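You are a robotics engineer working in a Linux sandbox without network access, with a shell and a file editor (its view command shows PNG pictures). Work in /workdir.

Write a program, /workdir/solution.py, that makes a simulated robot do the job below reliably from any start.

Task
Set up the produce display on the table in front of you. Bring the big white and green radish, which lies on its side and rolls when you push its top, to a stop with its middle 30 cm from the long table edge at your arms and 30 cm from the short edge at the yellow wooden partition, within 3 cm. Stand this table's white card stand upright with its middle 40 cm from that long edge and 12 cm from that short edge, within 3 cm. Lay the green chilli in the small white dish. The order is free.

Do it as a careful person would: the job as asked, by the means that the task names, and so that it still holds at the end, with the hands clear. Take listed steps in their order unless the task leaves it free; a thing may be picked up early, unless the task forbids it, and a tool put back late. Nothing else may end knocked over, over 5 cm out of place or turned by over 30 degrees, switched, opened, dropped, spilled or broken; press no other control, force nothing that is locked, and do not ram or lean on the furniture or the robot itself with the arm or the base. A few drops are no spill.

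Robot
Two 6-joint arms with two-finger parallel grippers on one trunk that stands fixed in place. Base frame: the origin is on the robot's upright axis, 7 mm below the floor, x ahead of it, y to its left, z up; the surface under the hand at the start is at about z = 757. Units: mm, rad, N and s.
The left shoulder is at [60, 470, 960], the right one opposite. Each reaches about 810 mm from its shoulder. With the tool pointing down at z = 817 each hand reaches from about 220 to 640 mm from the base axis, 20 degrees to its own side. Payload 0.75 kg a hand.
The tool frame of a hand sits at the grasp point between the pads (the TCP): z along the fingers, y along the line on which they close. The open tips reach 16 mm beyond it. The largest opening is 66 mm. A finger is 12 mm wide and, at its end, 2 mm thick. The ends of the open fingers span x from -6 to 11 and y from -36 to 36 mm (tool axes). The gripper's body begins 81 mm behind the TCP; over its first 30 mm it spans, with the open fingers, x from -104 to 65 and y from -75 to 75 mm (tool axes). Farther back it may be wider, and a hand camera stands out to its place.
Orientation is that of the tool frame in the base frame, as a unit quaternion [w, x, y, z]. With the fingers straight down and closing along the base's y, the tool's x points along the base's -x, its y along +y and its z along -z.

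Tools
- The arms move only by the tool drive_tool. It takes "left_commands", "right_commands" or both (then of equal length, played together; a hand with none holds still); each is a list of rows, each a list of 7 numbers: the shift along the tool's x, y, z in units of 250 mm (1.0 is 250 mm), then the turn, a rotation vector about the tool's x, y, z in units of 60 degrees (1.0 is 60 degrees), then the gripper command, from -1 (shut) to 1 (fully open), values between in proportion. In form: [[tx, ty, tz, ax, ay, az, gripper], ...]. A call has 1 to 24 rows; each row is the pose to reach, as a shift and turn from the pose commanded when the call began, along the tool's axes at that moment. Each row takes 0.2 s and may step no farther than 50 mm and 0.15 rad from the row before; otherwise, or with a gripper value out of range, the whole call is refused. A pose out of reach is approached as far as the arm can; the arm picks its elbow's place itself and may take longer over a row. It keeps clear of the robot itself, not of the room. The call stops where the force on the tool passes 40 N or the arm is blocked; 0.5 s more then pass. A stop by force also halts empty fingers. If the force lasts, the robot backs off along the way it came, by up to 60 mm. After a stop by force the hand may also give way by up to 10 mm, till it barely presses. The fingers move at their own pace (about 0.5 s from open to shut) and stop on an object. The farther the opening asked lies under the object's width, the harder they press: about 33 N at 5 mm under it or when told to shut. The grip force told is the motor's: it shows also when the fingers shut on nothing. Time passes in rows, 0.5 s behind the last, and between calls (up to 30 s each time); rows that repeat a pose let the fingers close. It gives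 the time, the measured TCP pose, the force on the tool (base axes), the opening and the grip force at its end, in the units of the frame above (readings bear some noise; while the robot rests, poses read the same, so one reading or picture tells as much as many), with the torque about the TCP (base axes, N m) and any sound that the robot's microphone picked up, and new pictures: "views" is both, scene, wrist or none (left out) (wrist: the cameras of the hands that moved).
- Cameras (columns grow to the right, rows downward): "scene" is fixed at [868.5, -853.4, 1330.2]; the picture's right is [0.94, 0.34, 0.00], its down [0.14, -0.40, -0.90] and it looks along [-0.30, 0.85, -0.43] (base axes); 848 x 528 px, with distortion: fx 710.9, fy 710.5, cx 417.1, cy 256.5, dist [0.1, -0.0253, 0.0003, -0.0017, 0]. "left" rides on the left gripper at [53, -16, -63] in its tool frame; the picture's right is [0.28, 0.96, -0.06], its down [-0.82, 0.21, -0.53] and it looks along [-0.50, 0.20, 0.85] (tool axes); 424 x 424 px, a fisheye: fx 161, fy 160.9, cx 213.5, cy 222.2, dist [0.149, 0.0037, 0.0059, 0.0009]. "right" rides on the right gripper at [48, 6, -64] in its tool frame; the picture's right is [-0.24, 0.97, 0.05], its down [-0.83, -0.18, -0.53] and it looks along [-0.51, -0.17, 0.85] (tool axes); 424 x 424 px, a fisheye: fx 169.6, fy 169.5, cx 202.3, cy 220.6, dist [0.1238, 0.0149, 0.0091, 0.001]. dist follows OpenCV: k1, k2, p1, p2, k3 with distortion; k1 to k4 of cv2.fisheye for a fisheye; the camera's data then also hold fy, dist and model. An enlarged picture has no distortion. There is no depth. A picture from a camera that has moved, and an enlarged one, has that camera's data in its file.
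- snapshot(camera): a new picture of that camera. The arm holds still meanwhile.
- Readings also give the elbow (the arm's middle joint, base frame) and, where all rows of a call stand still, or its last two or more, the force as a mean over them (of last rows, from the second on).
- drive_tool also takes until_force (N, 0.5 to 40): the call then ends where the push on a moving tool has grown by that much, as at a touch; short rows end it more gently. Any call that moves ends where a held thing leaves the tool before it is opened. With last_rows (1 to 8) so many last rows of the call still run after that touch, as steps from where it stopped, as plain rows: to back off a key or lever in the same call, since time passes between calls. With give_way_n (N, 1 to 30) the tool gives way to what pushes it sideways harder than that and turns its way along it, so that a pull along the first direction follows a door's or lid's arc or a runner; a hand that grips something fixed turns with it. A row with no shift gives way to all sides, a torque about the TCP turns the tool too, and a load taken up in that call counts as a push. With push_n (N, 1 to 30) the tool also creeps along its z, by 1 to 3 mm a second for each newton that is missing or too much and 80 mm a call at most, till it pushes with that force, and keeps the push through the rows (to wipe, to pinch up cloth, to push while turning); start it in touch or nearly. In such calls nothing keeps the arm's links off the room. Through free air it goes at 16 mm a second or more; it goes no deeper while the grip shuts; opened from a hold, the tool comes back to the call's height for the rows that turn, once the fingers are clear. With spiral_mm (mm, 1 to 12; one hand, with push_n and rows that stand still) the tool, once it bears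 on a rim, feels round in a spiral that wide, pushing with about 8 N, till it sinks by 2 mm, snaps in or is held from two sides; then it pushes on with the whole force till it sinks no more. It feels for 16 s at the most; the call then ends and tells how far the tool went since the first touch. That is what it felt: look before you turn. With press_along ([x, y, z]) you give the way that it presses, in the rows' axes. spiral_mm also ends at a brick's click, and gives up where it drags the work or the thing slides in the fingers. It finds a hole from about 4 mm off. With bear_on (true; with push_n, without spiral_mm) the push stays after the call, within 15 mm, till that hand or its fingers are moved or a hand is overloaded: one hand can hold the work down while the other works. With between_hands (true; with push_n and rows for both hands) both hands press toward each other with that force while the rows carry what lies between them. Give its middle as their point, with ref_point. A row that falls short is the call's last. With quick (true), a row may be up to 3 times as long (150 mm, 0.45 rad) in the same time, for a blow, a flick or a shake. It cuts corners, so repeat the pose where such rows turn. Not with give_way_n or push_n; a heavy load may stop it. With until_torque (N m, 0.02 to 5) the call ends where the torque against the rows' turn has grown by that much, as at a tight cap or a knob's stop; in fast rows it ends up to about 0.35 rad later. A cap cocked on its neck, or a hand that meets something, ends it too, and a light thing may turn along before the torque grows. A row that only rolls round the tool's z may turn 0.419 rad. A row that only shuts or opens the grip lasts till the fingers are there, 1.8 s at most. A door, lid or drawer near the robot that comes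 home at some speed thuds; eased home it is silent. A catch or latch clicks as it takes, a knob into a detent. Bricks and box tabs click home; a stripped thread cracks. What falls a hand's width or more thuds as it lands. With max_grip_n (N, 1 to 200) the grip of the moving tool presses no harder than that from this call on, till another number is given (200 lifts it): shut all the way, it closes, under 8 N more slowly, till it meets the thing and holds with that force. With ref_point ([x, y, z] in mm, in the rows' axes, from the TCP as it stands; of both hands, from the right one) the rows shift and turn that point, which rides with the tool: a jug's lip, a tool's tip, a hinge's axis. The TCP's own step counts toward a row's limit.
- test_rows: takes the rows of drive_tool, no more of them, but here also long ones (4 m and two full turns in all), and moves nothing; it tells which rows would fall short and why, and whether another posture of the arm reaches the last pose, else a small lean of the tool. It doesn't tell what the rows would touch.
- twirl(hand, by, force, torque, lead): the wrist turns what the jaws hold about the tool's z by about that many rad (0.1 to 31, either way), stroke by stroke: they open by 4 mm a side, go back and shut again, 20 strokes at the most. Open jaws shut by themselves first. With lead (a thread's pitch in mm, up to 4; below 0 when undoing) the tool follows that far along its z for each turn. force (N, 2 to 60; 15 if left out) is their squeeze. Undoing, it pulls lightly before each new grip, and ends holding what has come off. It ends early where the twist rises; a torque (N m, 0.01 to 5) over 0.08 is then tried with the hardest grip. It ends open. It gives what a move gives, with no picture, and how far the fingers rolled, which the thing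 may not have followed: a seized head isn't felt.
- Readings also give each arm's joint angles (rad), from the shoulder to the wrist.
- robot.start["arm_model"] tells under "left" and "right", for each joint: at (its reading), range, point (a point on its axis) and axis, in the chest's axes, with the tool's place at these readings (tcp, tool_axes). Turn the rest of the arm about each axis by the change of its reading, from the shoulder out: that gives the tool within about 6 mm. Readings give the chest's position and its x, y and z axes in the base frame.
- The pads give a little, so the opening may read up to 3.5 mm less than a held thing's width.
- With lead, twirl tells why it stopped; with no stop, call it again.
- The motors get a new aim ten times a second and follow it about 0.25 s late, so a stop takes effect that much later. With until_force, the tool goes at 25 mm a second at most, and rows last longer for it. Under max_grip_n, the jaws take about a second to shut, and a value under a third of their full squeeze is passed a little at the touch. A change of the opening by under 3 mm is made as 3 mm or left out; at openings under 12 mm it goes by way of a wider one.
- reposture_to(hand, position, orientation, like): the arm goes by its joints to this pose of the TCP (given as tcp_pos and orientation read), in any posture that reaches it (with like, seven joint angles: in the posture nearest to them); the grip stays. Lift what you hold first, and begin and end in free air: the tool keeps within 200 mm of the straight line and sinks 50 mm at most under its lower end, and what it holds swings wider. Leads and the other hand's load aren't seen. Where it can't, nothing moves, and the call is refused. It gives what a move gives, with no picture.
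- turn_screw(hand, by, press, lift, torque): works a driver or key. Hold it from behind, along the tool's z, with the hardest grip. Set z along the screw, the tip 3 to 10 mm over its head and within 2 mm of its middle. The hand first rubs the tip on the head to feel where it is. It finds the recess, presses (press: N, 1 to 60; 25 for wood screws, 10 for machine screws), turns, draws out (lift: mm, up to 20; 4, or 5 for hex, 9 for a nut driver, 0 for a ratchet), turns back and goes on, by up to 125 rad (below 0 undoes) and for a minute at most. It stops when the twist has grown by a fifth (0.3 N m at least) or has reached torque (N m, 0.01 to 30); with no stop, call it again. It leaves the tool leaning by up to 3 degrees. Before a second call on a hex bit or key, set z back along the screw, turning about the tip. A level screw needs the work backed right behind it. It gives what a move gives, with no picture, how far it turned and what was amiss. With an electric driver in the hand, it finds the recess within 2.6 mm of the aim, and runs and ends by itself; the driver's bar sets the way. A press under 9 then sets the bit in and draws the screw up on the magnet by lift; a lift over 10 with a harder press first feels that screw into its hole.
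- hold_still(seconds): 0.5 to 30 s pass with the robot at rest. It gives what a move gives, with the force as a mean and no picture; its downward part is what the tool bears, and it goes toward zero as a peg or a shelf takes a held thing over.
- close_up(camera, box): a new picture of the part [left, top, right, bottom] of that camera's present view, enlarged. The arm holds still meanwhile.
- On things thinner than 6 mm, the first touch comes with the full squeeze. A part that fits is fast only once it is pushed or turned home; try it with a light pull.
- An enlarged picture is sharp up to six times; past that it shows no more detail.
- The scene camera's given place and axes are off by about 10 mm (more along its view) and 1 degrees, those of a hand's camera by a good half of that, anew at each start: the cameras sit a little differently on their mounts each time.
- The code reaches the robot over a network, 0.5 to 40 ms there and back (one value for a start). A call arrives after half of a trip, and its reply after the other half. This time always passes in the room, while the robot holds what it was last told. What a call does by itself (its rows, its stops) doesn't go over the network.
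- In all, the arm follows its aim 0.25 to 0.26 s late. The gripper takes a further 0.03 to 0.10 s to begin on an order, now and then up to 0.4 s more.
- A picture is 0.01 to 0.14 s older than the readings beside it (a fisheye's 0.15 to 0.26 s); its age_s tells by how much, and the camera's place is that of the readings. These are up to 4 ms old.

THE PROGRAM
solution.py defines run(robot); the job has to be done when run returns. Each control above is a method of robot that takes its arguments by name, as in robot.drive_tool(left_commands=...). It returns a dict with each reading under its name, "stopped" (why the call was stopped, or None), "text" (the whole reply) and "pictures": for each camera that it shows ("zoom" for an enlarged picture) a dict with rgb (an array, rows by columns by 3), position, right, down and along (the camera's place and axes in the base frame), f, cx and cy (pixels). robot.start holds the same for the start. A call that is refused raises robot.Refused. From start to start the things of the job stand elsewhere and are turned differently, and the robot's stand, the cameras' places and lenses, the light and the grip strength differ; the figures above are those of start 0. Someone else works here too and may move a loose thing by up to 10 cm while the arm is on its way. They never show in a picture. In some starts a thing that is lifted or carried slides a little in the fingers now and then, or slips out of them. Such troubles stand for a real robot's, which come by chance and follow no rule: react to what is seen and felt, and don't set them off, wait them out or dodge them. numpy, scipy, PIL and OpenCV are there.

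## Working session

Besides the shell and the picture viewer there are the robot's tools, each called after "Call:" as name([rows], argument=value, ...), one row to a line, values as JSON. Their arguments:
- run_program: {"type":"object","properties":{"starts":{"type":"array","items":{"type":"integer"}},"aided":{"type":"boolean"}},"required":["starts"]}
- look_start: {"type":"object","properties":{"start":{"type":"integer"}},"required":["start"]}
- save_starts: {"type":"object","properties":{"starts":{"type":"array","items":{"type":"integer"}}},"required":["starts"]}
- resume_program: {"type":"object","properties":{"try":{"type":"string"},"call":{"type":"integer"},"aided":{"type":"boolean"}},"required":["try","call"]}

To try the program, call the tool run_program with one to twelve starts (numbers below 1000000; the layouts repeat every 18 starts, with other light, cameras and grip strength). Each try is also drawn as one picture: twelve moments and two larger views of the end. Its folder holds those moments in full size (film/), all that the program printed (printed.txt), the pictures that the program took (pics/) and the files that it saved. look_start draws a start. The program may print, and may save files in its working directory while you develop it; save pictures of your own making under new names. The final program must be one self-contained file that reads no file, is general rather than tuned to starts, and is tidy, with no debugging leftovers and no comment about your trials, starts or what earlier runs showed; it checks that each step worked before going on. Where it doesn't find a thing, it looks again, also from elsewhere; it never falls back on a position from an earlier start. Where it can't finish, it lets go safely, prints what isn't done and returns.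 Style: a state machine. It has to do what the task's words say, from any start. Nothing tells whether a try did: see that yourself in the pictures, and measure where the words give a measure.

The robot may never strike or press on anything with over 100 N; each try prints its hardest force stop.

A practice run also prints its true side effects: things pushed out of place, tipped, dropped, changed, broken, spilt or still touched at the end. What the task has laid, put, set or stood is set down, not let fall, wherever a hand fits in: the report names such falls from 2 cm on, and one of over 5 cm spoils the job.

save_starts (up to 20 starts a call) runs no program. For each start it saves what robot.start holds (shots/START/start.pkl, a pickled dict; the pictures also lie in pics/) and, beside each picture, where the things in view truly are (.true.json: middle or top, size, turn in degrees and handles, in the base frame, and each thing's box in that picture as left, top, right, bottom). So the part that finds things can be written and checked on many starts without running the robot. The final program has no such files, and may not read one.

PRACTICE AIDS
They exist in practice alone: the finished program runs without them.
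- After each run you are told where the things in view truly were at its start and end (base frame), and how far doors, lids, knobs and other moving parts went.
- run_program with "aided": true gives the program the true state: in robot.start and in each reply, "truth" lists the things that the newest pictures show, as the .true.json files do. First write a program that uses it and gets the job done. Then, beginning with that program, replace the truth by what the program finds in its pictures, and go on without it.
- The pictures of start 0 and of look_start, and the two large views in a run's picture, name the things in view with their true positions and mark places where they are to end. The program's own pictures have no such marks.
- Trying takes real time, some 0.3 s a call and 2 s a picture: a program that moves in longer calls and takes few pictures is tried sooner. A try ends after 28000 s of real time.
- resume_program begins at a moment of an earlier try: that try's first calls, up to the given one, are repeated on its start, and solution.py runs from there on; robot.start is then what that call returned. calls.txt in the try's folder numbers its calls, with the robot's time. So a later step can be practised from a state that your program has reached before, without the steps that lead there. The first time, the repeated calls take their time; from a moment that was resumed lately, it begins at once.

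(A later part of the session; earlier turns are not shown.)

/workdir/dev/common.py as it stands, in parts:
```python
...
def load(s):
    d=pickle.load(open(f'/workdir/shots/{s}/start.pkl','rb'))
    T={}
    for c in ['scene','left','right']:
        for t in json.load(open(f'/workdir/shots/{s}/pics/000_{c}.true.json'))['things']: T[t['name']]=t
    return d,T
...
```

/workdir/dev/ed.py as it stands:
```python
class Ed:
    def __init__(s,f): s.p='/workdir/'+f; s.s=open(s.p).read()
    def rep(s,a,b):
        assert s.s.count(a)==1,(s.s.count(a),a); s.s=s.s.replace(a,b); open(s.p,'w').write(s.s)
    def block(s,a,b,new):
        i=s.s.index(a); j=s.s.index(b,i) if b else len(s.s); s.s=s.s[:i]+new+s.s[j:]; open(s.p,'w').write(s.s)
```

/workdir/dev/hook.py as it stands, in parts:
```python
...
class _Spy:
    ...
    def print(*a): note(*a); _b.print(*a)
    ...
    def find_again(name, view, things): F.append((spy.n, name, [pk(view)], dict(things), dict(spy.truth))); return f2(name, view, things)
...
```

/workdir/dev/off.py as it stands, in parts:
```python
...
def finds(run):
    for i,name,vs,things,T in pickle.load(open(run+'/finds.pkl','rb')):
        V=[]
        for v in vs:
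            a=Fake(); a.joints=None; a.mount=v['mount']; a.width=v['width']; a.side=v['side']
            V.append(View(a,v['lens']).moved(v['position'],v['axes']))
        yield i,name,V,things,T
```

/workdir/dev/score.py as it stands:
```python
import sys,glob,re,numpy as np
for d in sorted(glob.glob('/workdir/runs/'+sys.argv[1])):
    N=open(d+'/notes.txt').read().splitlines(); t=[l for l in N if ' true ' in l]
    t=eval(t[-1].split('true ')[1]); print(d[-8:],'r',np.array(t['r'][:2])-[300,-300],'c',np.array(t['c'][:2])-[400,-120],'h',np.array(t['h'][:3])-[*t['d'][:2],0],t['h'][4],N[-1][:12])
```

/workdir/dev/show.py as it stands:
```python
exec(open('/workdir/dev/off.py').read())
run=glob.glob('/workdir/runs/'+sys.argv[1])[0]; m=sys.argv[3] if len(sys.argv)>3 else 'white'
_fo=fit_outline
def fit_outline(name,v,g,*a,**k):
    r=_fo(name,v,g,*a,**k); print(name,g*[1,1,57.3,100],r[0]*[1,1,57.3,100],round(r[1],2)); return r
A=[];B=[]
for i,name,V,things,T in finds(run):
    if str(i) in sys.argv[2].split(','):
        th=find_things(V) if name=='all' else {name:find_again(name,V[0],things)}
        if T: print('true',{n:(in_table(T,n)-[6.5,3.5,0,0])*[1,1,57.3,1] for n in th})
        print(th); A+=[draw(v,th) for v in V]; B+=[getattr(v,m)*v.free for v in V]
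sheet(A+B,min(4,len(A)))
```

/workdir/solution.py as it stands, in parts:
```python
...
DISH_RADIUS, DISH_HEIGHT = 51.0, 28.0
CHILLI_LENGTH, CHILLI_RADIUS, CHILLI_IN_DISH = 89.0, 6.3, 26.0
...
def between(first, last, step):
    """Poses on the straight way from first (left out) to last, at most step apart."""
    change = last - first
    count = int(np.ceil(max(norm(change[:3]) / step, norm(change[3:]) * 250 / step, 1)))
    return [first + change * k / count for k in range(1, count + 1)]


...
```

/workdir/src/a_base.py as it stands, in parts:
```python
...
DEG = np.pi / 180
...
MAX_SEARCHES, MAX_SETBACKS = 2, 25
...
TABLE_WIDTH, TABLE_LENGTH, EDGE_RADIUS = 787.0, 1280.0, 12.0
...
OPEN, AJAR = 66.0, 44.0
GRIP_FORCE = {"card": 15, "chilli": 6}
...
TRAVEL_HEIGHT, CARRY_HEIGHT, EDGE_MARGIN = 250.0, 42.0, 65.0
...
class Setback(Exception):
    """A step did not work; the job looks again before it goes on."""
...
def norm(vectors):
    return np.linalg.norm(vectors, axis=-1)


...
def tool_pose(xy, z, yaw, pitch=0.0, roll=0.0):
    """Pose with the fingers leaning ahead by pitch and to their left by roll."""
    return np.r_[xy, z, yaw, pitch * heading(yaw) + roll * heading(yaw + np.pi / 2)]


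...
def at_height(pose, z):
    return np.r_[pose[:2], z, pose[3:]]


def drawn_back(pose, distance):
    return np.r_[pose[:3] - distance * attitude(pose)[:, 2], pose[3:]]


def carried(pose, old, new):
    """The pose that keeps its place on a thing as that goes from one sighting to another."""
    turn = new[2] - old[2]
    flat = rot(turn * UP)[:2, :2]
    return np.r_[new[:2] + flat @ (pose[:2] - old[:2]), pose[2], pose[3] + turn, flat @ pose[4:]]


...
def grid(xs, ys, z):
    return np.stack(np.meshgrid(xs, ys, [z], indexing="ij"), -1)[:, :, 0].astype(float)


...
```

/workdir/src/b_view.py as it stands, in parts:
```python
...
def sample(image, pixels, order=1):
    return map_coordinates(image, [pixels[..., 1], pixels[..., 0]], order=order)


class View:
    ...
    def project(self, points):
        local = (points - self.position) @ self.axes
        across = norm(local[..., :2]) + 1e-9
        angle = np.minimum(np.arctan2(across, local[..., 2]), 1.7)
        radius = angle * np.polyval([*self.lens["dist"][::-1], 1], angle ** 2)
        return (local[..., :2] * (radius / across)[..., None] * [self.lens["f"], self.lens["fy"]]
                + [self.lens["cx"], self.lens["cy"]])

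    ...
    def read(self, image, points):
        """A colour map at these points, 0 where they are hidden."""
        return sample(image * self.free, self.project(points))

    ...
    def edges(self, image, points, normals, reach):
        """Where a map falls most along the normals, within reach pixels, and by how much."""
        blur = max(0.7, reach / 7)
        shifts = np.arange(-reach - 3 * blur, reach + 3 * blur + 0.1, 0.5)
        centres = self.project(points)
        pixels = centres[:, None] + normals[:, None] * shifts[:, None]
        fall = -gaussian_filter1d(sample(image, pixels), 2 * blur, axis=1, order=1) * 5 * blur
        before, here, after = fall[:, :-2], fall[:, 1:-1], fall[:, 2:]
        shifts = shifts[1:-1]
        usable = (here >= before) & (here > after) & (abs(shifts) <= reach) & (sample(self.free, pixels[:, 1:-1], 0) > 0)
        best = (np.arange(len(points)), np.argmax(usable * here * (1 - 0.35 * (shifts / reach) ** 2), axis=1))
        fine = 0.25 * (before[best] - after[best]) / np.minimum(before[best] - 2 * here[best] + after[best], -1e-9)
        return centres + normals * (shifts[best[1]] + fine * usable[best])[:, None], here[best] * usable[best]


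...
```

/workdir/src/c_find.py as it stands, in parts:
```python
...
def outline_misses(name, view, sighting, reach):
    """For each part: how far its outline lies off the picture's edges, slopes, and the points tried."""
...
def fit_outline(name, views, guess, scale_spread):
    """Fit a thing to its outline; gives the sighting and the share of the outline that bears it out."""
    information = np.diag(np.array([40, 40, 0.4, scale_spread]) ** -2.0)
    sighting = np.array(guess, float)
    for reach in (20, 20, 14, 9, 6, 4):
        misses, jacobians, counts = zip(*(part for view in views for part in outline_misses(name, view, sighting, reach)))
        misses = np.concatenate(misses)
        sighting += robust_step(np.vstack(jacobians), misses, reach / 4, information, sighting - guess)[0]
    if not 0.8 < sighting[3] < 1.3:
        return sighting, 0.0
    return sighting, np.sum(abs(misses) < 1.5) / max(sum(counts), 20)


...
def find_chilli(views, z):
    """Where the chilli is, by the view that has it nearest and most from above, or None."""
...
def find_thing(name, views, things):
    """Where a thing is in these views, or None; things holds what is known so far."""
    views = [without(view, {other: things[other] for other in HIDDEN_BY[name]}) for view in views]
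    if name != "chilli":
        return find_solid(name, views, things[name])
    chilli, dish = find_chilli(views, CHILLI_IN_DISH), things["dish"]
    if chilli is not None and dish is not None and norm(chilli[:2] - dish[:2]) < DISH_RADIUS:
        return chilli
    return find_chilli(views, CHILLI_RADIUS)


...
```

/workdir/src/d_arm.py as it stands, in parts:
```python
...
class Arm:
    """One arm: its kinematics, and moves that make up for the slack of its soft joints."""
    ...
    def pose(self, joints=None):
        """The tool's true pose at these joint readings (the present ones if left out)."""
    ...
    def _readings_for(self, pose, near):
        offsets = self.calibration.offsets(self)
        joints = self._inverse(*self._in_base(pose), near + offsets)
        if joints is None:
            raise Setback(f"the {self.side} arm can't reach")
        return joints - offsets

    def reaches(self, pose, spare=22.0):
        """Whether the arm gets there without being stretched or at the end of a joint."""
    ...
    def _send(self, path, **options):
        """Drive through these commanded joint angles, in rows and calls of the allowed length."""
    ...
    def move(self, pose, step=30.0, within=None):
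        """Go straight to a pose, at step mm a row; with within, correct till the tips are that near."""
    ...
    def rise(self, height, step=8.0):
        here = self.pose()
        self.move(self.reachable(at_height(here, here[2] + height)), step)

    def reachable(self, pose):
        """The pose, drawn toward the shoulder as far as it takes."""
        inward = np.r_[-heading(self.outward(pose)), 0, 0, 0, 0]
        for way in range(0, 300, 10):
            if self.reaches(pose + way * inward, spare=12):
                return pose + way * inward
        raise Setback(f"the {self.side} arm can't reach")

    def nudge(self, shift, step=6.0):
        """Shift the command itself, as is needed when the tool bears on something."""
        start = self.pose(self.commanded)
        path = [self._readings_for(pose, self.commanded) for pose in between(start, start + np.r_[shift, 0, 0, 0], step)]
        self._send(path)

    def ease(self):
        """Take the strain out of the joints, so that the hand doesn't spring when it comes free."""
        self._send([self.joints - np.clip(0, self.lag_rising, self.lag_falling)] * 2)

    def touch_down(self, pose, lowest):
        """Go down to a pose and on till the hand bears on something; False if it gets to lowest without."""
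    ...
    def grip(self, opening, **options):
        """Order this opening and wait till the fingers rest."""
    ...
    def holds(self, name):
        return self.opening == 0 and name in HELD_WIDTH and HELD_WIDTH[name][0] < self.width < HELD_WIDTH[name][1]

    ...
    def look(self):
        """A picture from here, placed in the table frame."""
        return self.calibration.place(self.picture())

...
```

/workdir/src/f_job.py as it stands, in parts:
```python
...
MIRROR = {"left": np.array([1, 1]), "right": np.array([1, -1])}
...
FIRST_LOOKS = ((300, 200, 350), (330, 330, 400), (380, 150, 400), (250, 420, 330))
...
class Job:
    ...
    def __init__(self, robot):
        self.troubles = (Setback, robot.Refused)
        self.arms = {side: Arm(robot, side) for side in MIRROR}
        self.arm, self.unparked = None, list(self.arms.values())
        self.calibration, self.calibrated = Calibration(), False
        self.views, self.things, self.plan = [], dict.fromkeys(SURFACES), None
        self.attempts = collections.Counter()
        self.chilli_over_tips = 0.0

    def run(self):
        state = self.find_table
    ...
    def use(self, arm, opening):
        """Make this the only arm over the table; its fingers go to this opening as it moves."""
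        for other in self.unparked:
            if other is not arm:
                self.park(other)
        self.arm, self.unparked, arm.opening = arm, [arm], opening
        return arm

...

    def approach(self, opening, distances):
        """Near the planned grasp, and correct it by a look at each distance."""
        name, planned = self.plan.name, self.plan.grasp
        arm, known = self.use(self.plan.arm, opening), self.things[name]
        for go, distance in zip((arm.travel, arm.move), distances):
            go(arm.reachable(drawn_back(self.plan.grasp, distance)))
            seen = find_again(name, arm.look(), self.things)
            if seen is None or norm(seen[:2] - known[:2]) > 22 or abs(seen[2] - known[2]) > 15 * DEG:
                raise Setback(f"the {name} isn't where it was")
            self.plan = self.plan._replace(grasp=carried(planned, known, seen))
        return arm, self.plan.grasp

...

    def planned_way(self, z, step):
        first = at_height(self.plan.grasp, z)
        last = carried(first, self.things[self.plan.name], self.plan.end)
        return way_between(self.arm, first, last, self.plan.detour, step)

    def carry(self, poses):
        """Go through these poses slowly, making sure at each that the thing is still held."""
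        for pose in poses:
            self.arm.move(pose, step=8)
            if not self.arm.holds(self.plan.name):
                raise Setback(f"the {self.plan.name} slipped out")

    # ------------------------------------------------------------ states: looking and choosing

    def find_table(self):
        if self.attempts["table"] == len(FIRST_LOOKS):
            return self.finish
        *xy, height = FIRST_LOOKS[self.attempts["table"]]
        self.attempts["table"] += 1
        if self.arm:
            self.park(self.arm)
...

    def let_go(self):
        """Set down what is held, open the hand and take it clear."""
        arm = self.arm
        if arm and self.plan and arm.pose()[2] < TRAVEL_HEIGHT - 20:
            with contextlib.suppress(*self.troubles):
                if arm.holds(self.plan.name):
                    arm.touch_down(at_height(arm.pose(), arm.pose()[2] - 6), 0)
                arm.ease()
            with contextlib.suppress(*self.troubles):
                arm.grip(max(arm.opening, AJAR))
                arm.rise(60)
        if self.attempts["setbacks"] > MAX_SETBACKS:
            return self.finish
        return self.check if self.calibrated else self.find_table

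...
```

View /workdir/out/a31.png

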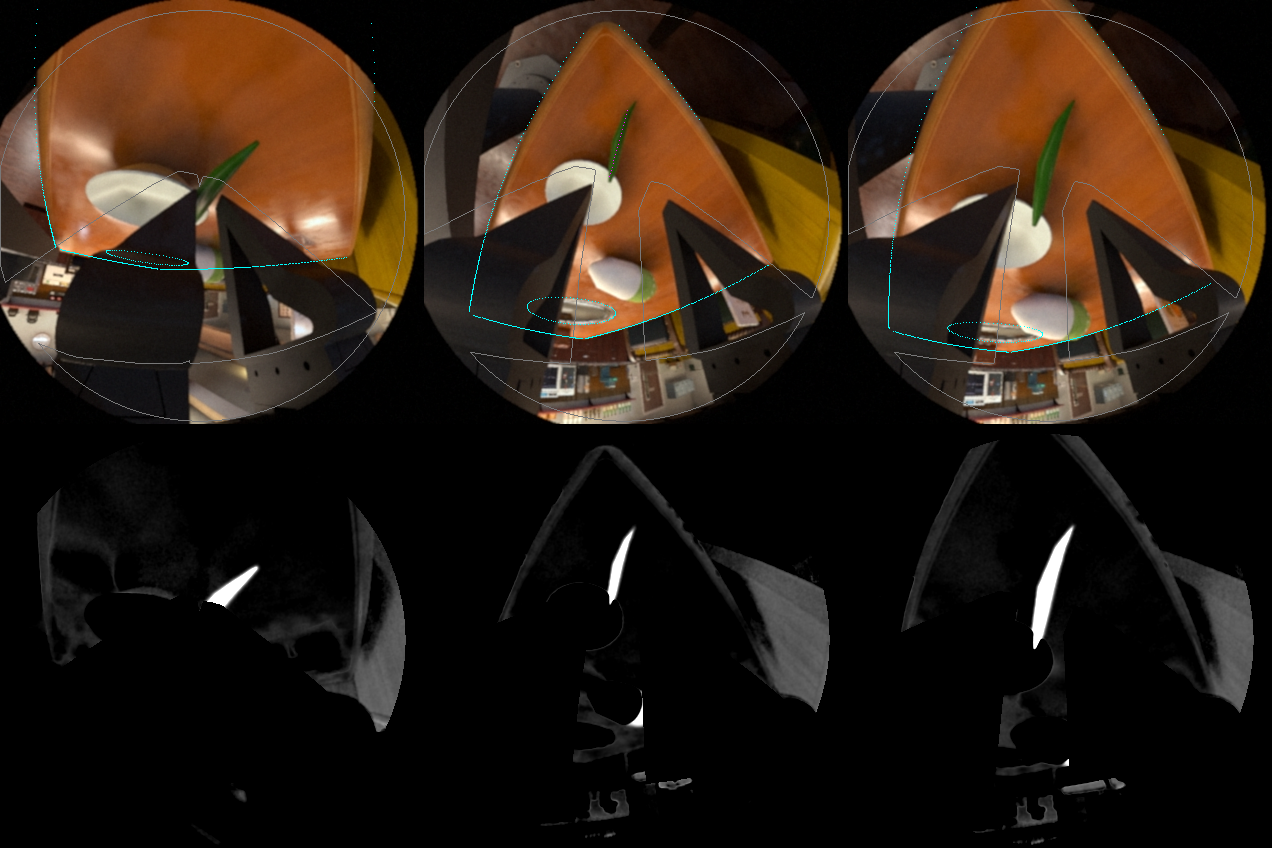

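```bash
cd /workdir && python - <<'E'
exec(open('dev/ed.py').read())
e=Ed('src/f_job.py')
e.rep('''        self.chilli_over_tips = 0.0

''','''        self.trail, self.chilli_over_tips = [], 0.0

''')
e.block('    def approach(self, opening, distances):','    def planned_way(', '''    def sight(self, go, distance):
        """The planned thing as seen from this far before its grasp, or else from farther back."""
        for extra in (0, 35, 70):
            go(self.arm.reachable(drawn_back(self.plan.grasp, distance + extra)))
            seen = find_again(self.plan.name, self.arm.look(), self.things)
            if seen is not None:
                return seen
        raise Setback(f"the {self.plan.name} doesn't show")

    def approach(self, opening, distances):
        """Near the planned grasp, and correct it by a look at each distance."""
        name, planned = self.plan.name, self.plan.grasp
        arm, known = self.use(self.plan.arm, opening), self.things[name]
        for go, distance in zip((arm.travel, arm.move), distances):
            seen = self.sight(go, distance)
            if norm(seen[:2] - known[:2]) > 22 or abs(seen[2] - known[2]) > 15 * DEG:
                raise Setback(f"the {name} isn't where it was")
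            self.plan = self.plan._replace(grasp=carried(planned, known, seen))
        return arm, self.plan.grasp

    def take_hold(self):
        self.trail = [self.arm.pose()]
        self.arm.grip(0, max_grip_n=GRIP_FORCE[self.plan.name])
        if not self.arm.holds(self.plan.name):
            raise Setback(f"the fingers didn't get the {self.plan.name}")

''')
e.rep('''            self.arm.move(pose, step=8)
            if not self.arm.holds''','''            self.arm.move(pose, step=8)
            self.trail.append(pose)
            if not self.arm.holds''')
e.block('    def let_go(self):','        if self.attempts["setbacks"] > MAX_SETBACKS', '''    def put_back(self):
        """Take what is held back along its way, and set it down where it was."""
        taken, *way = self.trail
        with contextlib.suppress(*self.troubles):
            self.carry(reversed(way))
        if self.arm.holds(self.plan.name):
            self.arm.touch_down(at_height(self.arm.pose(), taken[2] + 8), taken[2])

    def let_go(self):
        """Put back what is held, open the hand and take it clear."""
        arm = self.arm
        if arm and self.plan and arm.pose()[2] < TRAVEL_HEIGHT - 20:
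            with contextlib.suppress(*self.troubles):
                if arm.holds(self.plan.name):
                    self.put_back()
                arm.ease()
            with contextlib.suppress(*self.troubles):
                arm.grip(max(arm.opening, AJAR))
                arm.rise(60)
''')
s=e.s
i=s.index('    def put_back(self):'); j=s.index('    def let_go(self):'); pb=s[i:j]
e.rep(pb,'')
e.rep('    # ------------------------------------------------------------ states: looking and choosing', pb+'    # ------------------------------------------------------------ states: looking and choosing')
E
cat dev/off.py | head -40; python - <<'E'
import sys; sys.argv=['x']
exec(open('/workdir/dev/off.py').read())
import pickle
class R: pass
r=R(); r.start=pickle.load(open('/workdir/shots/0/start.pkl','rb'))
for side in MIRROR:
    a=Arm(r,side)
    for l in (*FIRST_LOOKS,(340,120,330),(360,150,330),(250,100,380),(400,250,330)):
        print(side,l,a.reaches(tool_pose(l[:2]*MIRROR[side],l[2],0)))
for i,name,V,things,T in finds('/workdir/runs/016_start31'):
    if i==190:
        v=V[0]
        for z in (6.3,26):
            points = grid(np.arange(-10, TABLE_WIDTH, 1.5), np.arange(-1000, 10, 1.5), z)
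            count, labels, stats, _ = cv2.connectedComponentsWithStats(np.uint8(sample(v.green * v.free, v.project(points)) > 0.5))
            for l in range(1,count):
                st=points[labels==l][:,:2]
                if len(st)>100:
                    m=st.mean(0); al,ac=np.linalg.svd(st-m,full_matrices=False)[2]; print(z,len(st),m,np.ptp((st-m)@al))
E
```

```text
import sys,glob,pickle,time,os
exec(''.join(open(f).read() for f in sorted(glob.glob('/workdir/src/*.py'))))
np.set_printoptions(precision=1,suppress=True,linewidth=220)
class Fake: Refused=KeyError
NAMES={'radish':'radish','dish':'side dish','card':'card stand','chilli':'green chilli'}
def replay(run):
    L=pickle.load(open(run+'/log.pkl','rb')); r=Fake(); r.start=L[0][2]
    arms={s:Arm(r,s) for s in('left','right')}; V=[]; T={}
    for i,(n,k,rep) in enumerate(L):
        for t in rep.get('truth') or []: T[t['name']]=t
        for s,p in rep['pictures'].items():
            if s in arms and i: arms[s]._note(rep); v=View(arms[s],p); v.truth=dict(T); v.call=i; V.append(v)
    return arms,V,L
def start_truth(run):
    import json
    s=int(run.split('start')[-1].split('_')[0])%18; T={}
    for c in ['scene','left','right']:
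        for t in json.load(open(f'/workdir/shots/{s}/pics/000_{c}.true.json'))['things']: T[t['name']]=t
    return T
def in_table(T,name):
    t=T['table two inner end']; a=(t['yaw']%360-180)*DEG; o=np.array(t['top'])+rot(a*UP)@[-400,265,0.]
    x=T[NAMES[name]]; return np.r_[((x['centre']-o)@rot(a*UP))[:2],x['yaw']*DEG-a,x['size'][0]]
def draw(v,things={}):
    im=v.lens['rgb'][...,::-1].copy()
    cs,_=cv2.findContours(v.free,cv2.RETR_LIST,cv2.CHAIN_APPROX_NONE); cv2.drawContours(im,cs,-1,(120,120,120))
    P=[table_outline(v.position)[0]]
    for n,s in things.items():
        if s is None: continue
        if n=='chilli': P.append(placed(box_points(sides(89,20),[0],[6]),s)); continue
        for part in PARTS[n]:
            c=placed(part,s); P.append(outline(v,c)[0]@c)
    for k,p in enumerate(P):
        for u in v.project(p[v.facing(p,.3)]): cv2.circle(im,(int(round(u[0])),int(round(u[1]))),0,(255,0,255) if k else (255,255,0),-1)
    return im
def sheet(ims,n,name='/workdir/out/a.png'):
    ims=[im if im.ndim==3 else cv2.cvtColor(np.uint8(np.clip(im,0,1)*255),cv2.COLOR_GRAY2BGR) for im in ims]
    while len(ims)%n: ims.append(ims[0]*0)
    cv2.imwrite(name,np.vstack([np.hstack(ims[i:i+n]) for i in range(0,len(ims),n)]))
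def finds(run):
    for i,name,vs,things,T in pickle.load(open(run+'/finds.pkl','rb')):
left (300, 200, 350) True
left (330, 330, 400) True
left (380, 150, 400) False
left (250, 420, 330) True
left (340, 120, 330) True
left (360, 150, 330) True
left (250, 100, 380) True
left (400, 250, 330) True
right (300, 200, 350) True
right (330, 330, 400) True
right (380, 150, 400) False
right (250, 420, 330) True
right (340, 120, 330) True
right (360, 150, 330) True
right (250, 100, 380) True
right (400, 250, 330) True
6.3 591 [ 115.  -106.8] 118.69408558513067
6.3 1712 [ 715.6 -653.4] 200.44636052639316
26 424 [ 108.  -100.1] 101.23396914696067
26 1221 [ 616.6 -563.1] 167.56276554412432
```

```bash
cd /workdir && python - <<'E'
exec(open('dev/ed.py').read())
Ed('src/c_find.py').rep('''    chilli, dish = find_chilli(views, CHILLI_IN_DISH), things["dish"]
    if chilli is not None and dish is not None and norm(chilli[:2] - dish[:2]) < DISH_RADIUS:
        return chilli
    return find_chilli(views, CHILLI_RADIUS)
''','''    raised, dish = find_chilli(views, CHILLI_IN_DISH), things["dish"]
    if raised is not None and dish is not None and norm(raised[:2] - dish[:2]) < DISH_RADIUS:
        return raised
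    lying = find_chilli(views, CHILLI_RADIUS)
    return raised if lying is None else lying
''')
Ed('src/f_job.py').rep('(380, 150, 400)','(340, 120, 330)')
E
cat src/*.py dev/hook.py dev/fault2.py > solution.py; python dev/show.py 016_start31 190 green
```

```text
true {'chilli': array([102.2, -90. , 114. ,  92. ])}
{'chilli': array([107.3, -98.8,  -1.1,   1. ])}
```

Call:
run_program(starts=[31,5,13,30,23,6,34,29], aided=true)

```text
start 31: the program ran to its end; ended at 343 s after 190 calls; force stops 0; side effects: none; picture: runs/017_start31/film.png
truly, at the start (base frame, mm): radish middle [364.0, 3.0, 799.0], turned -6.0 degrees; table two inner end top [599.0, -3.0, 756.0], turned 174.0 degrees; card stand middle [620.0, 104.0, 849.0], turned 0.0 degrees; green chilli middle [278.0, -143.0, 763.0], turned 115.0 degrees; side dish middle [323.0, 127.0, 771.0], turned 131.0 degrees
truly, at the end (base frame, mm): radish middle [500.0, -27.0, 799.0], turned -5.0 degrees; table two inner end top [599.0, -3.0, 756.0], turned 174.0 degrees; card stand middle [620.0, 145.0, 849.0], turned -1.0 degrees; green chilli middle [412.0, 113.0, 783.0], turned 112.0 degrees; side dish middle [409.0, 124.0, 771.0], turned 130.0 degrees
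Done: the radish is 4 mm from its place.
Done: the card is 1 mm from its place.
Done: the chilli is 20 mm from its place.

start 5: the program ran to its end; ended at 330 s after 185 calls; force stops 0; side effects: none; picture: runs/017_start5/film.png
truly, at the start (base frame, mm): radish middle [492.0, -41.0, 799.0], turned -5.0 degrees; table two inner end top [641.0, 32.0, 754.0], turned 175.0 degrees; card stand middle [689.0, 251.0, 847.0], turned 1.0 degrees; green chilli middle [332.0, -141.0, 761.0], turned 54.0 degrees; side dish middle [332.0, 82.0, 769.0], turned 106.0 degrees; tissue box middle [672.0, -764.0, 803.0], turned 11.0 degrees; grill cover middle [600.0, -431.0, 764.0], turned 175.0 degrees
truly, at the end (base frame, mm): radish middle [542.0, 9.0, 799.0], turned -5.0 degrees; table two inner end top [641.0, 32.0, 754.0], turned 175.0 degrees; card stand middle [660.0, 181.0, 847.0], turned 0.0 degrees; green chilli middle [340.0, 94.0, 781.0], turned 57.0 degrees; side dish middle [333.0, 82.0, 769.0], turned 108.0 degrees
Done: the radish is 3 mm from its place.
Done: the card is 1 mm from its place.
Done: the chilli is 14 mm from its place.

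start 13: the program ran to its end; ended at 459 s after 273 calls; force stops 0; side effects: none; picture: runs/017_start13/film.png
truly, at the start (base frame, mm): radish middle [364.0, 3.0, 799.0], turned -6.0 degrees; table two inner end top [599.0, -3.0, 756.0], turned 174.0 degrees; card stand middle [620.0, 104.0, 849.0], turned 0.0 degrees; green chilli middle [278.0, -143.0, 763.0], turned 115.0 degrees; side dish middle [323.0, 127.0, 771.0], turned 131.0 degrees
truly, at the end (base frame, mm): radish middle [502.0, -32.0, 799.0], turned -5.0 degrees; table two inner end top [599.0, -3.0, 756.0], turned 174.0 degrees; card stand middle [624.0, 145.0, 849.0], turned -1.0 degrees; green chilli middle [327.0, 116.0, 783.0], turned 111.0 degrees; side dish middle [323.0, 128.0, 771.0], turned 131.0 degrees
Setback in lay_chilli: the dish or the held chilli doesn't show
Done: the radish is 7 mm from its place.
Done: the card is 2 mm from its place.
Done: the chilli is 18 mm from its place.

start 30: the program ran to its end; ended at 503 s after 301 calls; force stops 0; side effects: none; picture: runs/017_start30/film.png
truly, at the start (base frame, mm): radish middle [375.0, 84.0, 789.0], turned 23.0 degrees; table two inner end top [618.0, 153.0, 747.0], turned -173.0 degrees; card stand middle [681.0, 305.0, 840.0], turned 13.0 degrees; green chilli middle [343.0, -137.0, 753.0], turned -163.0 degrees; side dish middle [336.0, 292.0, 761.0], turned -155.0 degrees; laminated card middle [481.0, 713.0, 747.0], turned 1.0 degrees
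truly, at the end (base frame, mm): radish middle [526.0, 111.0, 789.0], turned 22.0 degrees; table two inner end top [618.0, 153.0, 747.0], turned -173.0 degrees; card stand middle [614.0, 303.0, 840.0], turned 11.0 degrees; green chilli middle [349.0, 291.0, 772.0], turned 174.0 degrees; side dish middle [336.0, 292.0, 761.0], turned -155.0 degrees
Setback in lay_chilli: the dish or the held chilli doesn't show
Done: the radish is 3 mm from its place.
Done: the card is 6 mm from its place.
Done: the chilli is 15 mm from its place.

start 23: the program ran to its end; ended at 327 s after 186 calls; force stops 0; side effects: none; picture: runs/017_start23/film.png
truly, at the start (base frame, mm): radish middle [492.0, -41.0, 799.0], turned -5.0 degrees; table two inner end top [641.0, 32.0, 754.0], turned 175.0 degrees; card stand middle [689.0, 251.0, 847.0], turned 1.0 degrees; green chilli middle [332.0, -141.0, 761.0], turned 54.0 degrees; side dish middle [332.0, 82.0, 769.0], turned 106.0 degrees; grill cover middle [600.0, -431.0, 764.0], turned 175.0 degrees
truly, at the end (base frame, mm): radish middle [538.0, 10.0, 799.0], turned -6.0 degrees; table two inner end top [641.0, 32.0, 754.0], turned 175.0 degrees; card stand middle [662.0, 176.0, 847.0], turned 1.0 degrees; green chilli middle [339.0, 93.0, 781.0], turned 57.0 degrees; side dish middle [332.0, 82.0, 769.0], turned 106.0 degrees
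Done: the radish is 8 mm from its place.
Done: the card is 4 mm from its place.
Done: the chilli is 12 mm from its place.

start 6: the program ran to its end; ended at 422 s after 246 calls; force stops 0; side effects: none; picture: runs/017_start6/film.png
truly, at the start (base frame, mm): radish middle [425.0, -3.0, 794.0], turned 2.0 degrees; table two inner end top [653.0, 121.0, 748.0], turned -178.0 degrees; card stand middle [701.0, 298.0, 839.0], turned 8.0 degrees; green chilli middle [327.0, -220.0, 754.0], turned -148.0 degrees; side dish middle [321.0, 226.0, 762.0], turned 73.0 degrees
truly, at the end (base frame, mm): radish middle [552.0, 90.0, 794.0], turned 2.0 degrees; table two inner end top [653.0, 121.0, 748.0], turned -178.0 degrees; card stand middle [661.0, 270.0, 839.0], turned 6.0 degrees; green chilli middle [327.0, 236.0, 773.0], turned -129.0 degrees; side dish middle [321.0, 225.0, 762.0], turned 73.0 degrees
Done: the radish is 11 mm from its place.
Done: the card is 5 mm from its place.
Done: the chilli is 17 mm from its place.

start 34: the program ran to its end; ended at 438 s after 252 calls; force stops 0; side effects: none; picture: runs/017_start34/film.png
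truly, at the start (base frame, mm): radish middle [383.0, -11.0, 789.0], turned 2.0 degrees; table two inner end top [640.0, 94.0, 746.0], turned 178.0 degrees; card stand middle [759.0, 297.0, 836.0], turned 17.0 degrees; green chilli middle [325.0, -255.0, 753.0], turned -87.0 degrees; side dish middle [346.0, 137.0, 760.0], turned -36.0 degrees
truly, at the end (base frame, mm): radish middle [542.0, 69.0, 789.0], turned 1.0 degrees; table two inner end top [640.0, 94.0, 746.0], turned 178.0 degrees; card stand middle [654.0, 242.0, 836.0], turned 15.0 degrees; green chilli middle [359.0, 139.0, 771.0], turned -3.0 degrees; side dish middle [345.0, 137.0, 760.0], turned -37.0 degrees
Done: the radish is 6 mm from its place.
Done: the card is 1 mm from its place.
Done: the chilli is 13 mm from its place.

start 29: the program ran to its end; ended at 384 s after 220 calls; force stops 0; side effects: none; picture: runs/017_start29/film.png
truly, at the start (base frame, mm): radish middle [365.0, -58.0, 798.0], turned 7.0 degrees; table two inner end top [636.0, 75.0, 753.0], turned 177.0 degrees; card stand middle [698.0, 243.0, 842.0], turned 3.0 degrees; green chilli middle [484.0, -171.0, 759.0], turned 156.0 degrees; side dish middle [343.0, 124.0, 767.0], turned 136.0 degrees; laminated card middle [594.0, 650.0, 753.0], turned -8.0 degrees
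truly, at the end (base frame, mm): radish middle [541.0, 49.0, 798.0], turned 8.0 degrees; table two inner end top [636.0, 75.0, 753.0], turned 177.0 degrees; card stand middle [652.0, 224.0, 842.0], turned 2.0 degrees; green chilli middle [356.0, 123.0, 779.0], turned -178.0 degrees; side dish middle [343.0, 124.0, 767.0], turned 136.0 degrees
Done: the radish is 1 mm from its place.
Done: the card is 1 mm from its place.
Done: the chilli is 18 mm from its place.
```

```bash
cd /workdir && python dev/score.py '017*'; sed -n '/Setback in lay_chilli/,/> check/p' runs/017_start13/trace.txt | cut -c1-170; grep -c follow_dish runs/017*/notes.txt
```

```text
_start13 r [ 7 -4] c [9 5] h [  5 -11  27] 14 [273 459s] c
_start23 r [-1  4] c [8 0] h [ 6 11 27] 14 [186 327s] c
_start29 r [6 4] c [8 5] h [13 -1 26] 14 [220 384s] c
_start30 r [4 5] c [14  4] h [13 -2 25] 14 [301 503s] c
_start31 r [4 1] c [5 4] h [  4 -10  27] 14 [190 343s] c
_start34 r [3 7] c [9 3] h [14  2 25] 14 [252 438s] c
7_start5 r [3 3] c [6 5] h [ 6 13 27] 14 [185 330s] c
7_start6 r [-2  8] c [13  4] h [ 6 10 25] 14 [246 422s] c
[184 324s] Setback in lay_chilli: the dish or the held chilli doesn't show
[184 324s] > let_go
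185 l move/_follow [  74.6 -135.4   36. ] cmd [-3  0 -4] Fz 3.5 w 14.3 err [0.7 1.7 0.5] h[82, -144, 43, 99, 5]
186 l move/_follow [  73.2 -178.    35. ] cmd [-1 -2 -4] Fz 4.5 w 14.3 err [-2.2  2.1 -0.5] h[81, -186, 42, 102, 4]
187 l move/_follow [  77.1 -221.2   34.5] cmd [-2 -4 -3] Fz 4.1 w 14.3 err [ 0.2  2.  -1. ] h[87, -230, 42, 105, 4]
188 l move/_follow [  75.  -266.3   33.8] cmd [-2 -3 -3] Fz 3.8 w 14.3 err [-3.5 -0.1 -1.7] h[85, -275, 42, 108, 4]
189 l move/_follow [  79.7 -309.4   35.6] cmd [-3 -2 -3] Fz 1.9 w 14.3 err [-0.2 -0.1  0.1] h[91, -318, 44, 111, 4]
190 l move/_follow [  81.7 -352.9   35.1] cmd [-3 -2 -3] Fz 3.1 w 14.3 err [ 0.2 -0.6 -0.4] h[94, -360, 43, 113, 4]
191 l move/_follow [  80.6 -394.6   34.1] cmd [-1 -2 -2] Fz 1.9 w 14.3 err [-2.4  0.8 -1.5] h[95, -403, 43, 117, 5]
192 l move/_follow [  83.2 -428.7   33. ] cmd [-3 -3  0] Fz 1.8 w 14.3 err [ 0.8  0.4 -2.5] h[98, -436, 41, 120, 2]
193 l move/_follow [  83.1 -430.     6.4] cmd [-3  0 -3] Fz 4.5 w 14.3 err [-0.1 -1.2 -1.4] h[98, -438, 15, 120, 2]
194 l touch_dow/nudge [  82.9 -429.3    2.4] cmd [-3 -1 -1] Fz 4.6 w 14.3 h[97, -438, 11, 120, 2]
195 l touch_dow/nudge [  83.3 -430.2    1.4] cmd [-4  0 -4] Fz 5.4 w 14.3 h[98, -438, 10, 120, 2]
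196 l touch_dow/nudge [  83.8 -430.8    0.3] cmd [-4  1 -5] Fz 5.0 w 14.3 h[98, -438, 9, 120, 2]
197 l touch_dow/nudge [  84.  -431.2   -0.9] cmd [-4  1 -7] Fz 6.9 w 14.3 h[99, -439, 7, 120, 0]
198 l let_go/ease [  84.  -431.3   -0.9] cmd [-1 -1  1] Fz 3.2 w 14.3
199 l let_go/grip [  83.9 -430.9   -1. ] cmd [-1 -1  1] Fz 2.8 w 44.3
200 l move/_follow [  82.6 -427.4   44.7] cmd [ 1 -8 29] Fz -9.5 w 44.3 err [ -1.3   3.5 -14.3]
[200 347s] > check
runs/017_start13/notes.txt:0
runs/017_start23/notes.txt:1
runs/017_start29/notes.txt:1
runs/017_start30/notes.txt:0
runs/017_start31/notes.txt:1
runs/017_start34/notes.txt:1
runs/017_start5/notes.txt:1
runs/017_start6/notes.txt:1
```

```bash
cd /workdir && cat > dev/build.py <<'E'
import glob,re,ast,collections
parts=[open(f).read().strip('\n') for f in sorted(glob.glob('/workdir/src/*.py'))]
s='\n\n\n'.join(parts)+'\n'
open('/workdir/solution.py','w').write(s)
t=ast.parse(s)
defs=set()
for n in ast.walk(t):
    if isinstance(n,(ast.FunctionDef,ast.ClassDef)): defs.add(n.name)
    if isinstance(n,ast.Attribute) and isinstance(n.ctx,ast.Store): defs.add(n.attr)
for n in t.body:
    if isinstance(n,ast.Assign): defs|={x.id for tg in n.targets for x in ast.walk(tg) if isinstance(x,ast.Name)}
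    if isinstance(n,(ast.Import,ast.ImportFrom)): defs|={a.asname or a.name for a in n.names}
used={n.id for n in ast.walk(t) if isinstance(n,ast.Name) and isinstance(n.ctx,ast.Load)}|{n.attr for n in ast.walk(t) if isinstance(n,ast.Attribute) and isinstance(n.ctx,ast.Load)}
print('unused:',sorted(defs-used))
for f in ast.walk(t):
    if isinstance(f,ast.FunctionDef):
        st={n.id for n in ast.walk(f) if isinstance(n,ast.Name) and isinstance(n.ctx,ast.Store)}|{a.arg for a in f.args.args}
        ld={n.id for n in ast.walk(f) if isinstance(n,ast.Name) and isinstance(n.ctx,ast.Load)}
        if st-ld-{'_','self'}: print(f.name,'unused locals',st-ld-{'_','self'})
print(len(s.splitlines()),'lines; long:',[(i+1,len(l)) for i,l in enumerate(s.splitlines()) if len(l)>120])
E
python dev/build.py; grep -n "#" solution.py | grep -v -- "-----"; grep -n "open(\|pickle\|truth\|print(" solution.py
```

```text
unused: ['__init__']
1321 lines; long: [(273, 121), (489, 122), (831, 121)]
47:# In the base frame: where the left hand waits, and a place that both hands reach.
140:# Convex parts, whose outlines are fitted to the pictures.
147:# Points on the surfaces, for keeping clear.
159:# Fingers, camera and body of a hand, in its tool frame.
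574:    # Seen edge-on, the card's size can't be told from its distance, so a known size is kept.
1000:# Where the hands look from before the table is known: x, y (mirrored for the right hand) and height.
1002:# Later looks: hand, the place looked at, height, how far to stay back, and the turn of the wrist.
1038:                print(f"Setback in {state.__name__}: {trouble}")
1315:                print(f"Not done: the {name} or its place wasn't found.")
1317:                print(f"{'Done' if miss < ALLOWED_MISS else 'Not done'}: the {name} is {miss:.0f} mm from its place.")
```

```bash
cd /workdir && python - <<'E'
exec(open('dev/ed.py').read())
Ed('src/b_view.py').rep('''        usable = (here >= before) & (here > after) & (abs(shifts) <= reach) & (sample(self.free, pixels[:, 1:-1], 0) > 0)
''','''        free = sample(self.free, pixels[:, 1:-1], 0) > 0
        usable = (here >= before) & (here > after) & (abs(shifts) <= reach) & free
''')
Ed('src/c_find.py').rep('''        misses, jacobians, counts = zip(*(part for view in views for part in outline_misses(name, view, sighting, reach)))
''','''        misses, jacobians, counts = zip(*(part for view in views
                                          for part in outline_misses(name, view, sighting, reach)))
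''')
Ed('src/d_arm.py').rep('''        path = [self._readings_for(pose, self.commanded) for pose in between(start, start + np.r_[shift, 0, 0, 0], step)]
        self._send(path)
''','''        poses = between(start, start + np.r_[shift, 0, 0, 0], step)
        self._send([self._readings_for(pose, self.commanded) for pose in poses])
''')
E
python dev/build.py; cp solution.py out/solution_018.py; md5sum solution.py
```

```text
unused: ['__init__']
1323 lines; long: []
14da18734b4408d37bfa55262486cfac  solution.py
```

Call:
run_program(starts=[1800,2719,3638,4557,5476,6395,7314,8233,9152,10071,10990,11909])

```text
start 1800: the program ran to its end; ended at 325 s after 191 calls; force stops 0; side effects: none; picture: runs/018_start1800/film.png
truly, at the start (base frame, mm): radish middle [486.0, 0.0, 797.0], turned 0.0 degrees; table two inner end top [653.0, 70.0, 757.0], turned -180.0 degrees; card stand middle [701.0, 283.0, 849.0], turned 6.0 degrees; green chilli middle [334.0, -313.0, 763.0], turned -4.0 degrees; side dish middle [360.0, 193.0, 770.0], turned 143.0 degrees
truly, at the end (base frame, mm): radish middle [555.0, 40.0, 797.0], turned -1.0 degrees; table two inner end top [653.0, 70.0, 757.0], turned -180.0 degrees; card stand middle [660.0, 219.0, 849.0], turned 6.0 degrees; green chilli middle [347.0, 191.0, 782.0], turned -2.0 degrees; side dish middle [360.0, 194.0, 770.0], turned 143.0 degrees
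Done: the radish is 7 mm from its place.
Done: the card is 1 mm from its place.
Done: the chilli is 19 mm from its place.

start 2719: the program ran to its end; ended at 390 s after 230 calls; force stops 0; side effects: none; picture: runs/018_start2719/film.png
truly, at the start (base frame, mm): radish middle [422.0, 65.0, 787.0], turned 7.0 degrees; table two inner end top [677.0, 111.0, 746.0], turned -177.0 degrees; card stand middle [687.0, 321.0, 839.0], turned 9.0 degrees; green chilli middle [417.0, -266.0, 752.0], turned 62.0 degrees; side dish middle [348.0, 199.0, 760.0], turned 151.0 degrees; laminated card middle [581.0, 680.0, 746.0], turned -2.0 degrees
truly, at the end (base frame, mm): radish middle [582.0, 78.0, 787.0], turned 6.0 degrees; table two inner end top [677.0, 111.0, 746.0], turned -177.0 degrees; card stand middle [676.0, 262.0, 839.0], turned 8.0 degrees; green chilli middle [379.0, 194.0, 772.0], turned -2.0 degrees; side dish middle [390.0, 193.0, 760.0], turned 146.0 degrees
Done: the radish is 5 mm from its place.
Done: the card is 1 mm from its place.
Done: the chilli is 19 mm from its place.

start 3638: the program ran to its end; ended at 324 s after 193 calls; force stops 0; side effects: none; picture: runs/018_start3638/film.png
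truly, at the start (base frame, mm): radish middle [399.0, 29.0, 793.0], turned -4.0 degrees; table two inner end top [595.0, 175.0, 752.0], turned -175.0 degrees; card stand middle [683.0, 330.0, 844.0], turned 2.0 degrees; green chilli middle [373.0, -209.0, 758.0], turned -62.0 degrees; side dish middle [319.0, 241.0, 765.0], turned -49.0 degrees
truly, at the end (base frame, mm): radish middle [504.0, 137.0, 793.0], turned -5.0 degrees; table two inner end top [595.0, 175.0, 752.0], turned -175.0 degrees; card stand middle [588.0, 324.0, 844.0], turned 1.0 degrees; green chilli middle [331.0, 241.0, 776.0], turned -1.0 degrees; side dish middle [319.0, 241.0, 765.0], turned -49.0 degrees
Done: the radish is 3 mm from its place.
Done: the card is 2 mm from its place.
Done: the chilli is 11 mm from its place.

start 4557: the program ran to its end; ended at 265 s after 146 calls; force stops 0; side effects: none; picture: runs/018_start4557/film.png
truly, at the start (base frame, mm): radish middle [421.0, -346.0, 801.0], turned -42.0 degrees; table two inner end top [577.0, -481.0, 758.0], turned 138.0 degrees; card stand middle [681.0, -413.0, 848.0], turned -36.0 degrees; green chilli middle [323.0, -584.0, 764.0], turned 80.0 degrees; side dish middle [481.0, -221.0, 772.0], turned -112.0 degrees
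truly, at the end (base frame, mm): radish middle [486.0, -439.0, 801.0], turned -42.0 degrees; table two inner end top [577.0, -481.0, 758.0], turned 138.0 degrees; card stand middle [686.0, -371.0, 848.0], turned -36.0 degrees; green chilli middle [480.0, -233.0, 783.0], turned 76.0 degrees; side dish middle [481.0, -221.0, 772.0], turned -112.0 degrees
Done: the radish is 5 mm from its place.
Done: the card is 5 mm from its place.
Done: the chilli is 18 mm from its place.

start 5476: the program ran to its end; ended at 251 s after 136 calls; force stops 0; side effects: none; picture: runs/018_start5476/film.png
truly, at the start (base frame, mm): radish middle [430.0, 4.0, 797.0], turned 1.0 degrees; table two inner end top [637.0, 64.0, 756.0], turned -179.0 degrees; card stand middle [644.0, 256.0, 849.0], turned 7.0 degrees; green chilli middle [310.0, -161.0, 763.0], turned 122.0 degrees; side dish middle [378.0, 214.0, 770.0], turned 63.0 degrees
truly, at the end (base frame, mm): radish middle [543.0, 32.0, 797.0], turned 1.0 degrees; table two inner end top [637.0, 64.0, 756.0], turned -179.0 degrees; card stand middle [640.0, 212.0, 849.0], turned 6.0 degrees; green chilli middle [380.0, 202.0, 781.0], turned 125.0 degrees; side dish middle [378.0, 214.0, 770.0], turned 63.0 degrees
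Done: the radish is 2 mm from its place.
Done: the card is 2 mm from its place.
Done: the chilli is 16 mm from its place.

start 6395: the program ran to its end; ended at 240 s after 141 calls; force stops 0; side effects: none; picture: runs/018_start6395/film.png
truly, at the start (base frame, mm): radish middle [492.0, -41.0, 799.0], turned -5.0 degrees; table two inner end top [641.0, 32.0, 754.0], turned 175.0 degrees; card stand middle [689.0, 250.0, 847.0], turned 1.0 degrees; green chilli middle [332.0, -141.0, 761.0], turned 54.0 degrees; side dish middle [332.0, 82.0, 769.0], turned 106.0 degrees
truly, at the end (base frame, mm): radish middle [547.0, 11.0, 799.0], turned -5.0 degrees; table two inner end top [641.0, 32.0, 754.0], turned 175.0 degrees; card stand middle [664.0, 179.0, 847.0], turned 0.0 degrees; green chilli middle [336.0, 93.0, 781.0], turned 56.0 degrees; side dish middle [332.0, 82.0, 769.0], turned 106.0 degrees
Done: the radish is 4 mm from its place.
Done: the card is 4 mm from its place.
Done: the chilli is 12 mm from its place.

start 7314: the program ran to its end; ended at 317 s after 190 calls; force stops 0; side effects: none; picture: runs/018_start7314/film.png
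truly, at the start (base frame, mm): radish middle [425.0, -3.0, 794.0], turned 2.0 degrees; table two inner end top [653.0, 121.0, 748.0], turned -178.0 degrees; card stand middle [701.0, 298.0, 839.0], turned 8.0 degrees; green chilli middle [327.0, -220.0, 754.0], turned -148.0 degrees; side dish middle [321.0, 226.0, 762.0], turned 73.0 degrees
truly, at the end (base frame, mm): radish middle [558.0, 84.0, 794.0], turned 2.0 degrees; table two inner end top [653.0, 121.0, 748.0], turned -178.0 degrees; card stand middle [658.0, 271.0, 839.0], turned 6.0 degrees; green chilli middle [334.0, 227.0, 773.0], turned 174.0 degrees; side dish middle [321.0, 225.0, 762.0], turned 73.0 degrees
Done: the radish is 4 mm from its place.
Done: the card is 3 mm from its place.
Done: the chilli is 17 mm from its place.

start 8233: the program ran to its end; ended at 341 s after 202 calls; force stops 0; side effects: none; picture: runs/018_start8233/film.png
truly, at the start (base frame, mm): radish middle [392.0, -77.0, 799.0], turned 10.0 degrees; table two inner end top [562.0, 87.0, 753.0], turned -176.0 degrees; card stand middle [669.0, 272.0, 846.0], turned 23.0 degrees; green chilli middle [329.0, -183.0, 759.0], turned 41.0 degrees; side dish middle [315.0, 227.0, 767.0], turned -56.0 degrees; grill cover middle [593.0, -377.0, 763.0], turned -176.0 degrees
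truly, at the end (base frame, mm): radish middle [473.0, 47.0, 799.0], turned 12.0 degrees; table two inner end top [562.0, 87.0, 753.0], turned -176.0 degrees; card stand middle [562.0, 235.0, 846.0], turned 22.0 degrees; green chilli middle [328.0, 227.0, 778.0], turned 1.0 degrees; side dish middle [315.0, 227.0, 767.0], turned -56.0 degrees; laminated card middle [452.0, 653.0, 754.0], turned -1.0 degrees
Done: the radish is 4 mm from its place.
Done: the card is 2 mm from its place.
Done: the chilli is 8 mm from its place.

start 9152: the program ran to its end; ended at 318 s after 188 calls; force stops 0; side effects: none; picture: runs/018_start9152/film.png
truly, at the start (base frame, mm): radish middle [470.0, -60.0, 794.0], turned 13.0 degrees; table two inner end top [659.0, 120.0, 753.0], turned 179.0 degrees; card stand middle [730.0, 257.0, 839.0], turned 5.0 degrees; green chilli middle [409.0, -220.0, 759.0], turned -132.0 degrees; side dish middle [334.0, 225.0, 766.0], turned 110.0 degrees
truly, at the end (base frame, mm): radish middle [562.0, 94.0, 794.0], turned 12.0 degrees; table two inner end top [659.0, 120.0, 753.0], turned 179.0 degrees; card stand middle [671.0, 269.0, 839.0], turned 4.0 degrees; green chilli middle [347.0, 222.0, 778.0], turned 180.0 degrees; side dish middle [334.0, 225.0, 766.0], turned 110.0 degrees
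Done: the radish is 5 mm from its place.
Done: the card is 3 mm from its place.
Done: the chilli is 18 mm from its place.

start 10071: the program ran to its end; ended at 323 s after 191 calls; force stops 0; side effects: none; picture: runs/018_start10071/film.png
truly, at the start (base frame, mm): radish middle [413.0, -21.0, 797.0], turned 14.0 degrees; table two inner end top [676.0, 139.0, 750.0], turned -175.0 degrees; card stand middle [628.0, 353.0, 839.0], turned 15.0 degrees; green chilli middle [402.0, -247.0, 756.0], turned 19.0 degrees; side dish middle [333.0, 205.0, 764.0], turned -62.0 degrees
truly, at the end (base frame, mm): radish middle [582.0, 99.0, 797.0], turned 15.0 degrees; table two inner end top [676.0, 139.0, 750.0], turned -175.0 degrees; card stand middle [671.0, 287.0, 839.0], turned 13.0 degrees; green chilli middle [343.0, 205.0, 775.0], turned 0.0 degrees; side dish middle [333.0, 205.0, 764.0], turned -62.0 degrees
Done: the radish is 4 mm from its place.
Done: the card is 1 mm from its place.
Done: the chilli is 10 mm from its place.

start 10990: the program ran to its end; ended at 252 s after 146 calls; force stops 2, the hardest at 40 N; side effects: none; picture: runs/018_start10990/film.png
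truly, at the start (base frame, mm): radish middle [452.0, 30.0, 787.0], turned 2.0 degrees; table two inner end top [622.0, 138.0, 745.0], turned -178.0 degrees; card stand middle [594.0, 320.0, 834.0], turned 8.0 degrees; green chilli middle [416.0, -162.0, 751.0], turned -46.0 degrees; side dish middle [313.0, 184.0, 759.0], turned -161.0 degrees
truly, at the end (base frame, mm): radish middle [526.0, 104.0, 787.0], turned 1.0 degrees; table two inner end top [622.0, 138.0, 745.0], turned -178.0 degrees; card stand middle [625.0, 286.0, 834.0], turned 7.0 degrees; green chilli middle [317.0, 189.0, 771.0], turned -107.0 degrees; side dish middle [313.0, 180.0, 759.0], turned -161.0 degrees
Setback in lay_chilli: stopped in row 3 (right hand): the force on the tool passed its limit at 40 N (the readings are from after the stop); the commanded pose is now the measured one
Done: the radish is 4 mm from its place.
Done: the card is 1 mm from its place.
Done: the chilli is 16 mm from its place.

start 11909: the program ran to its end; ended at 260 s after 150 calls; force stops 0; side effects: none; picture: runs/018_start11909/film.png
truly, at the start (base frame, mm): radish middle [365.0, -58.0, 798.0], turned 7.0 degrees; table two inner end top [636.0, 75.0, 753.0], turned 177.0 degrees; card stand middle [698.0, 243.0, 842.0], turned 3.0 degrees; green chilli middle [484.0, -171.0, 759.0], turned 156.0 degrees; side dish middle [343.0, 124.0, 767.0], turned 136.0 degrees
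truly, at the end (base frame, mm): radish middle [537.0, 49.0, 798.0], turned 8.0 degrees; table two inner end top [636.0, 75.0, 753.0], turned 177.0 degrees; card stand middle [653.0, 224.0, 842.0], turned 2.0 degrees; green chilli middle [350.0, 133.0, 779.0], turned -119.0 degrees; side dish middle [343.0, 124.0, 767.0], turned 136.0 degrees
Done: the radish is 5 mm from its place.
Done: the card is 3 mm from its place.
Done: the chilli is 17 mm from its place.
```

```bash
cd /workdir && sed -n 118,140p runs/018_start10990/calls.txt | cut -c1-330; ls runs/018_start10990/pics | tail -12
```

```text
118 201.9 s drive_tool
119 203.8 s drive_tool
120 205.8 s drive_tool
121 207.7 s drive_tool
122 209.7 s drive_tool
123 211.6 s drive_tool
124 213.6 s drive_tool
125 215.5 s drive_tool
126 216.2 s drive_tool
127 217.7 s drive_tool
128 218.4 s drive_tool
129 219.6 s drive_tool
130 220.7 s drive_tool
131 221.8 s drive_tool
132 222.8 s drive_tool
133 223.9 s drive_tool
134 225.0 s drive_tool
135 227.4 s drive_tool
136 230.1 s drive_tool
137 230.8 s drive_tool
138 233.4 s drive_tool
139 234.1 s drive_tool
140 238.7 s drive_tool
152_right.json
152_right.png
154_right.json
154_right.png
164_right.json
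164_right.png
167_right.json
167_right.png
171_left.json
171_left.png
173_left.json
173_left.png
```

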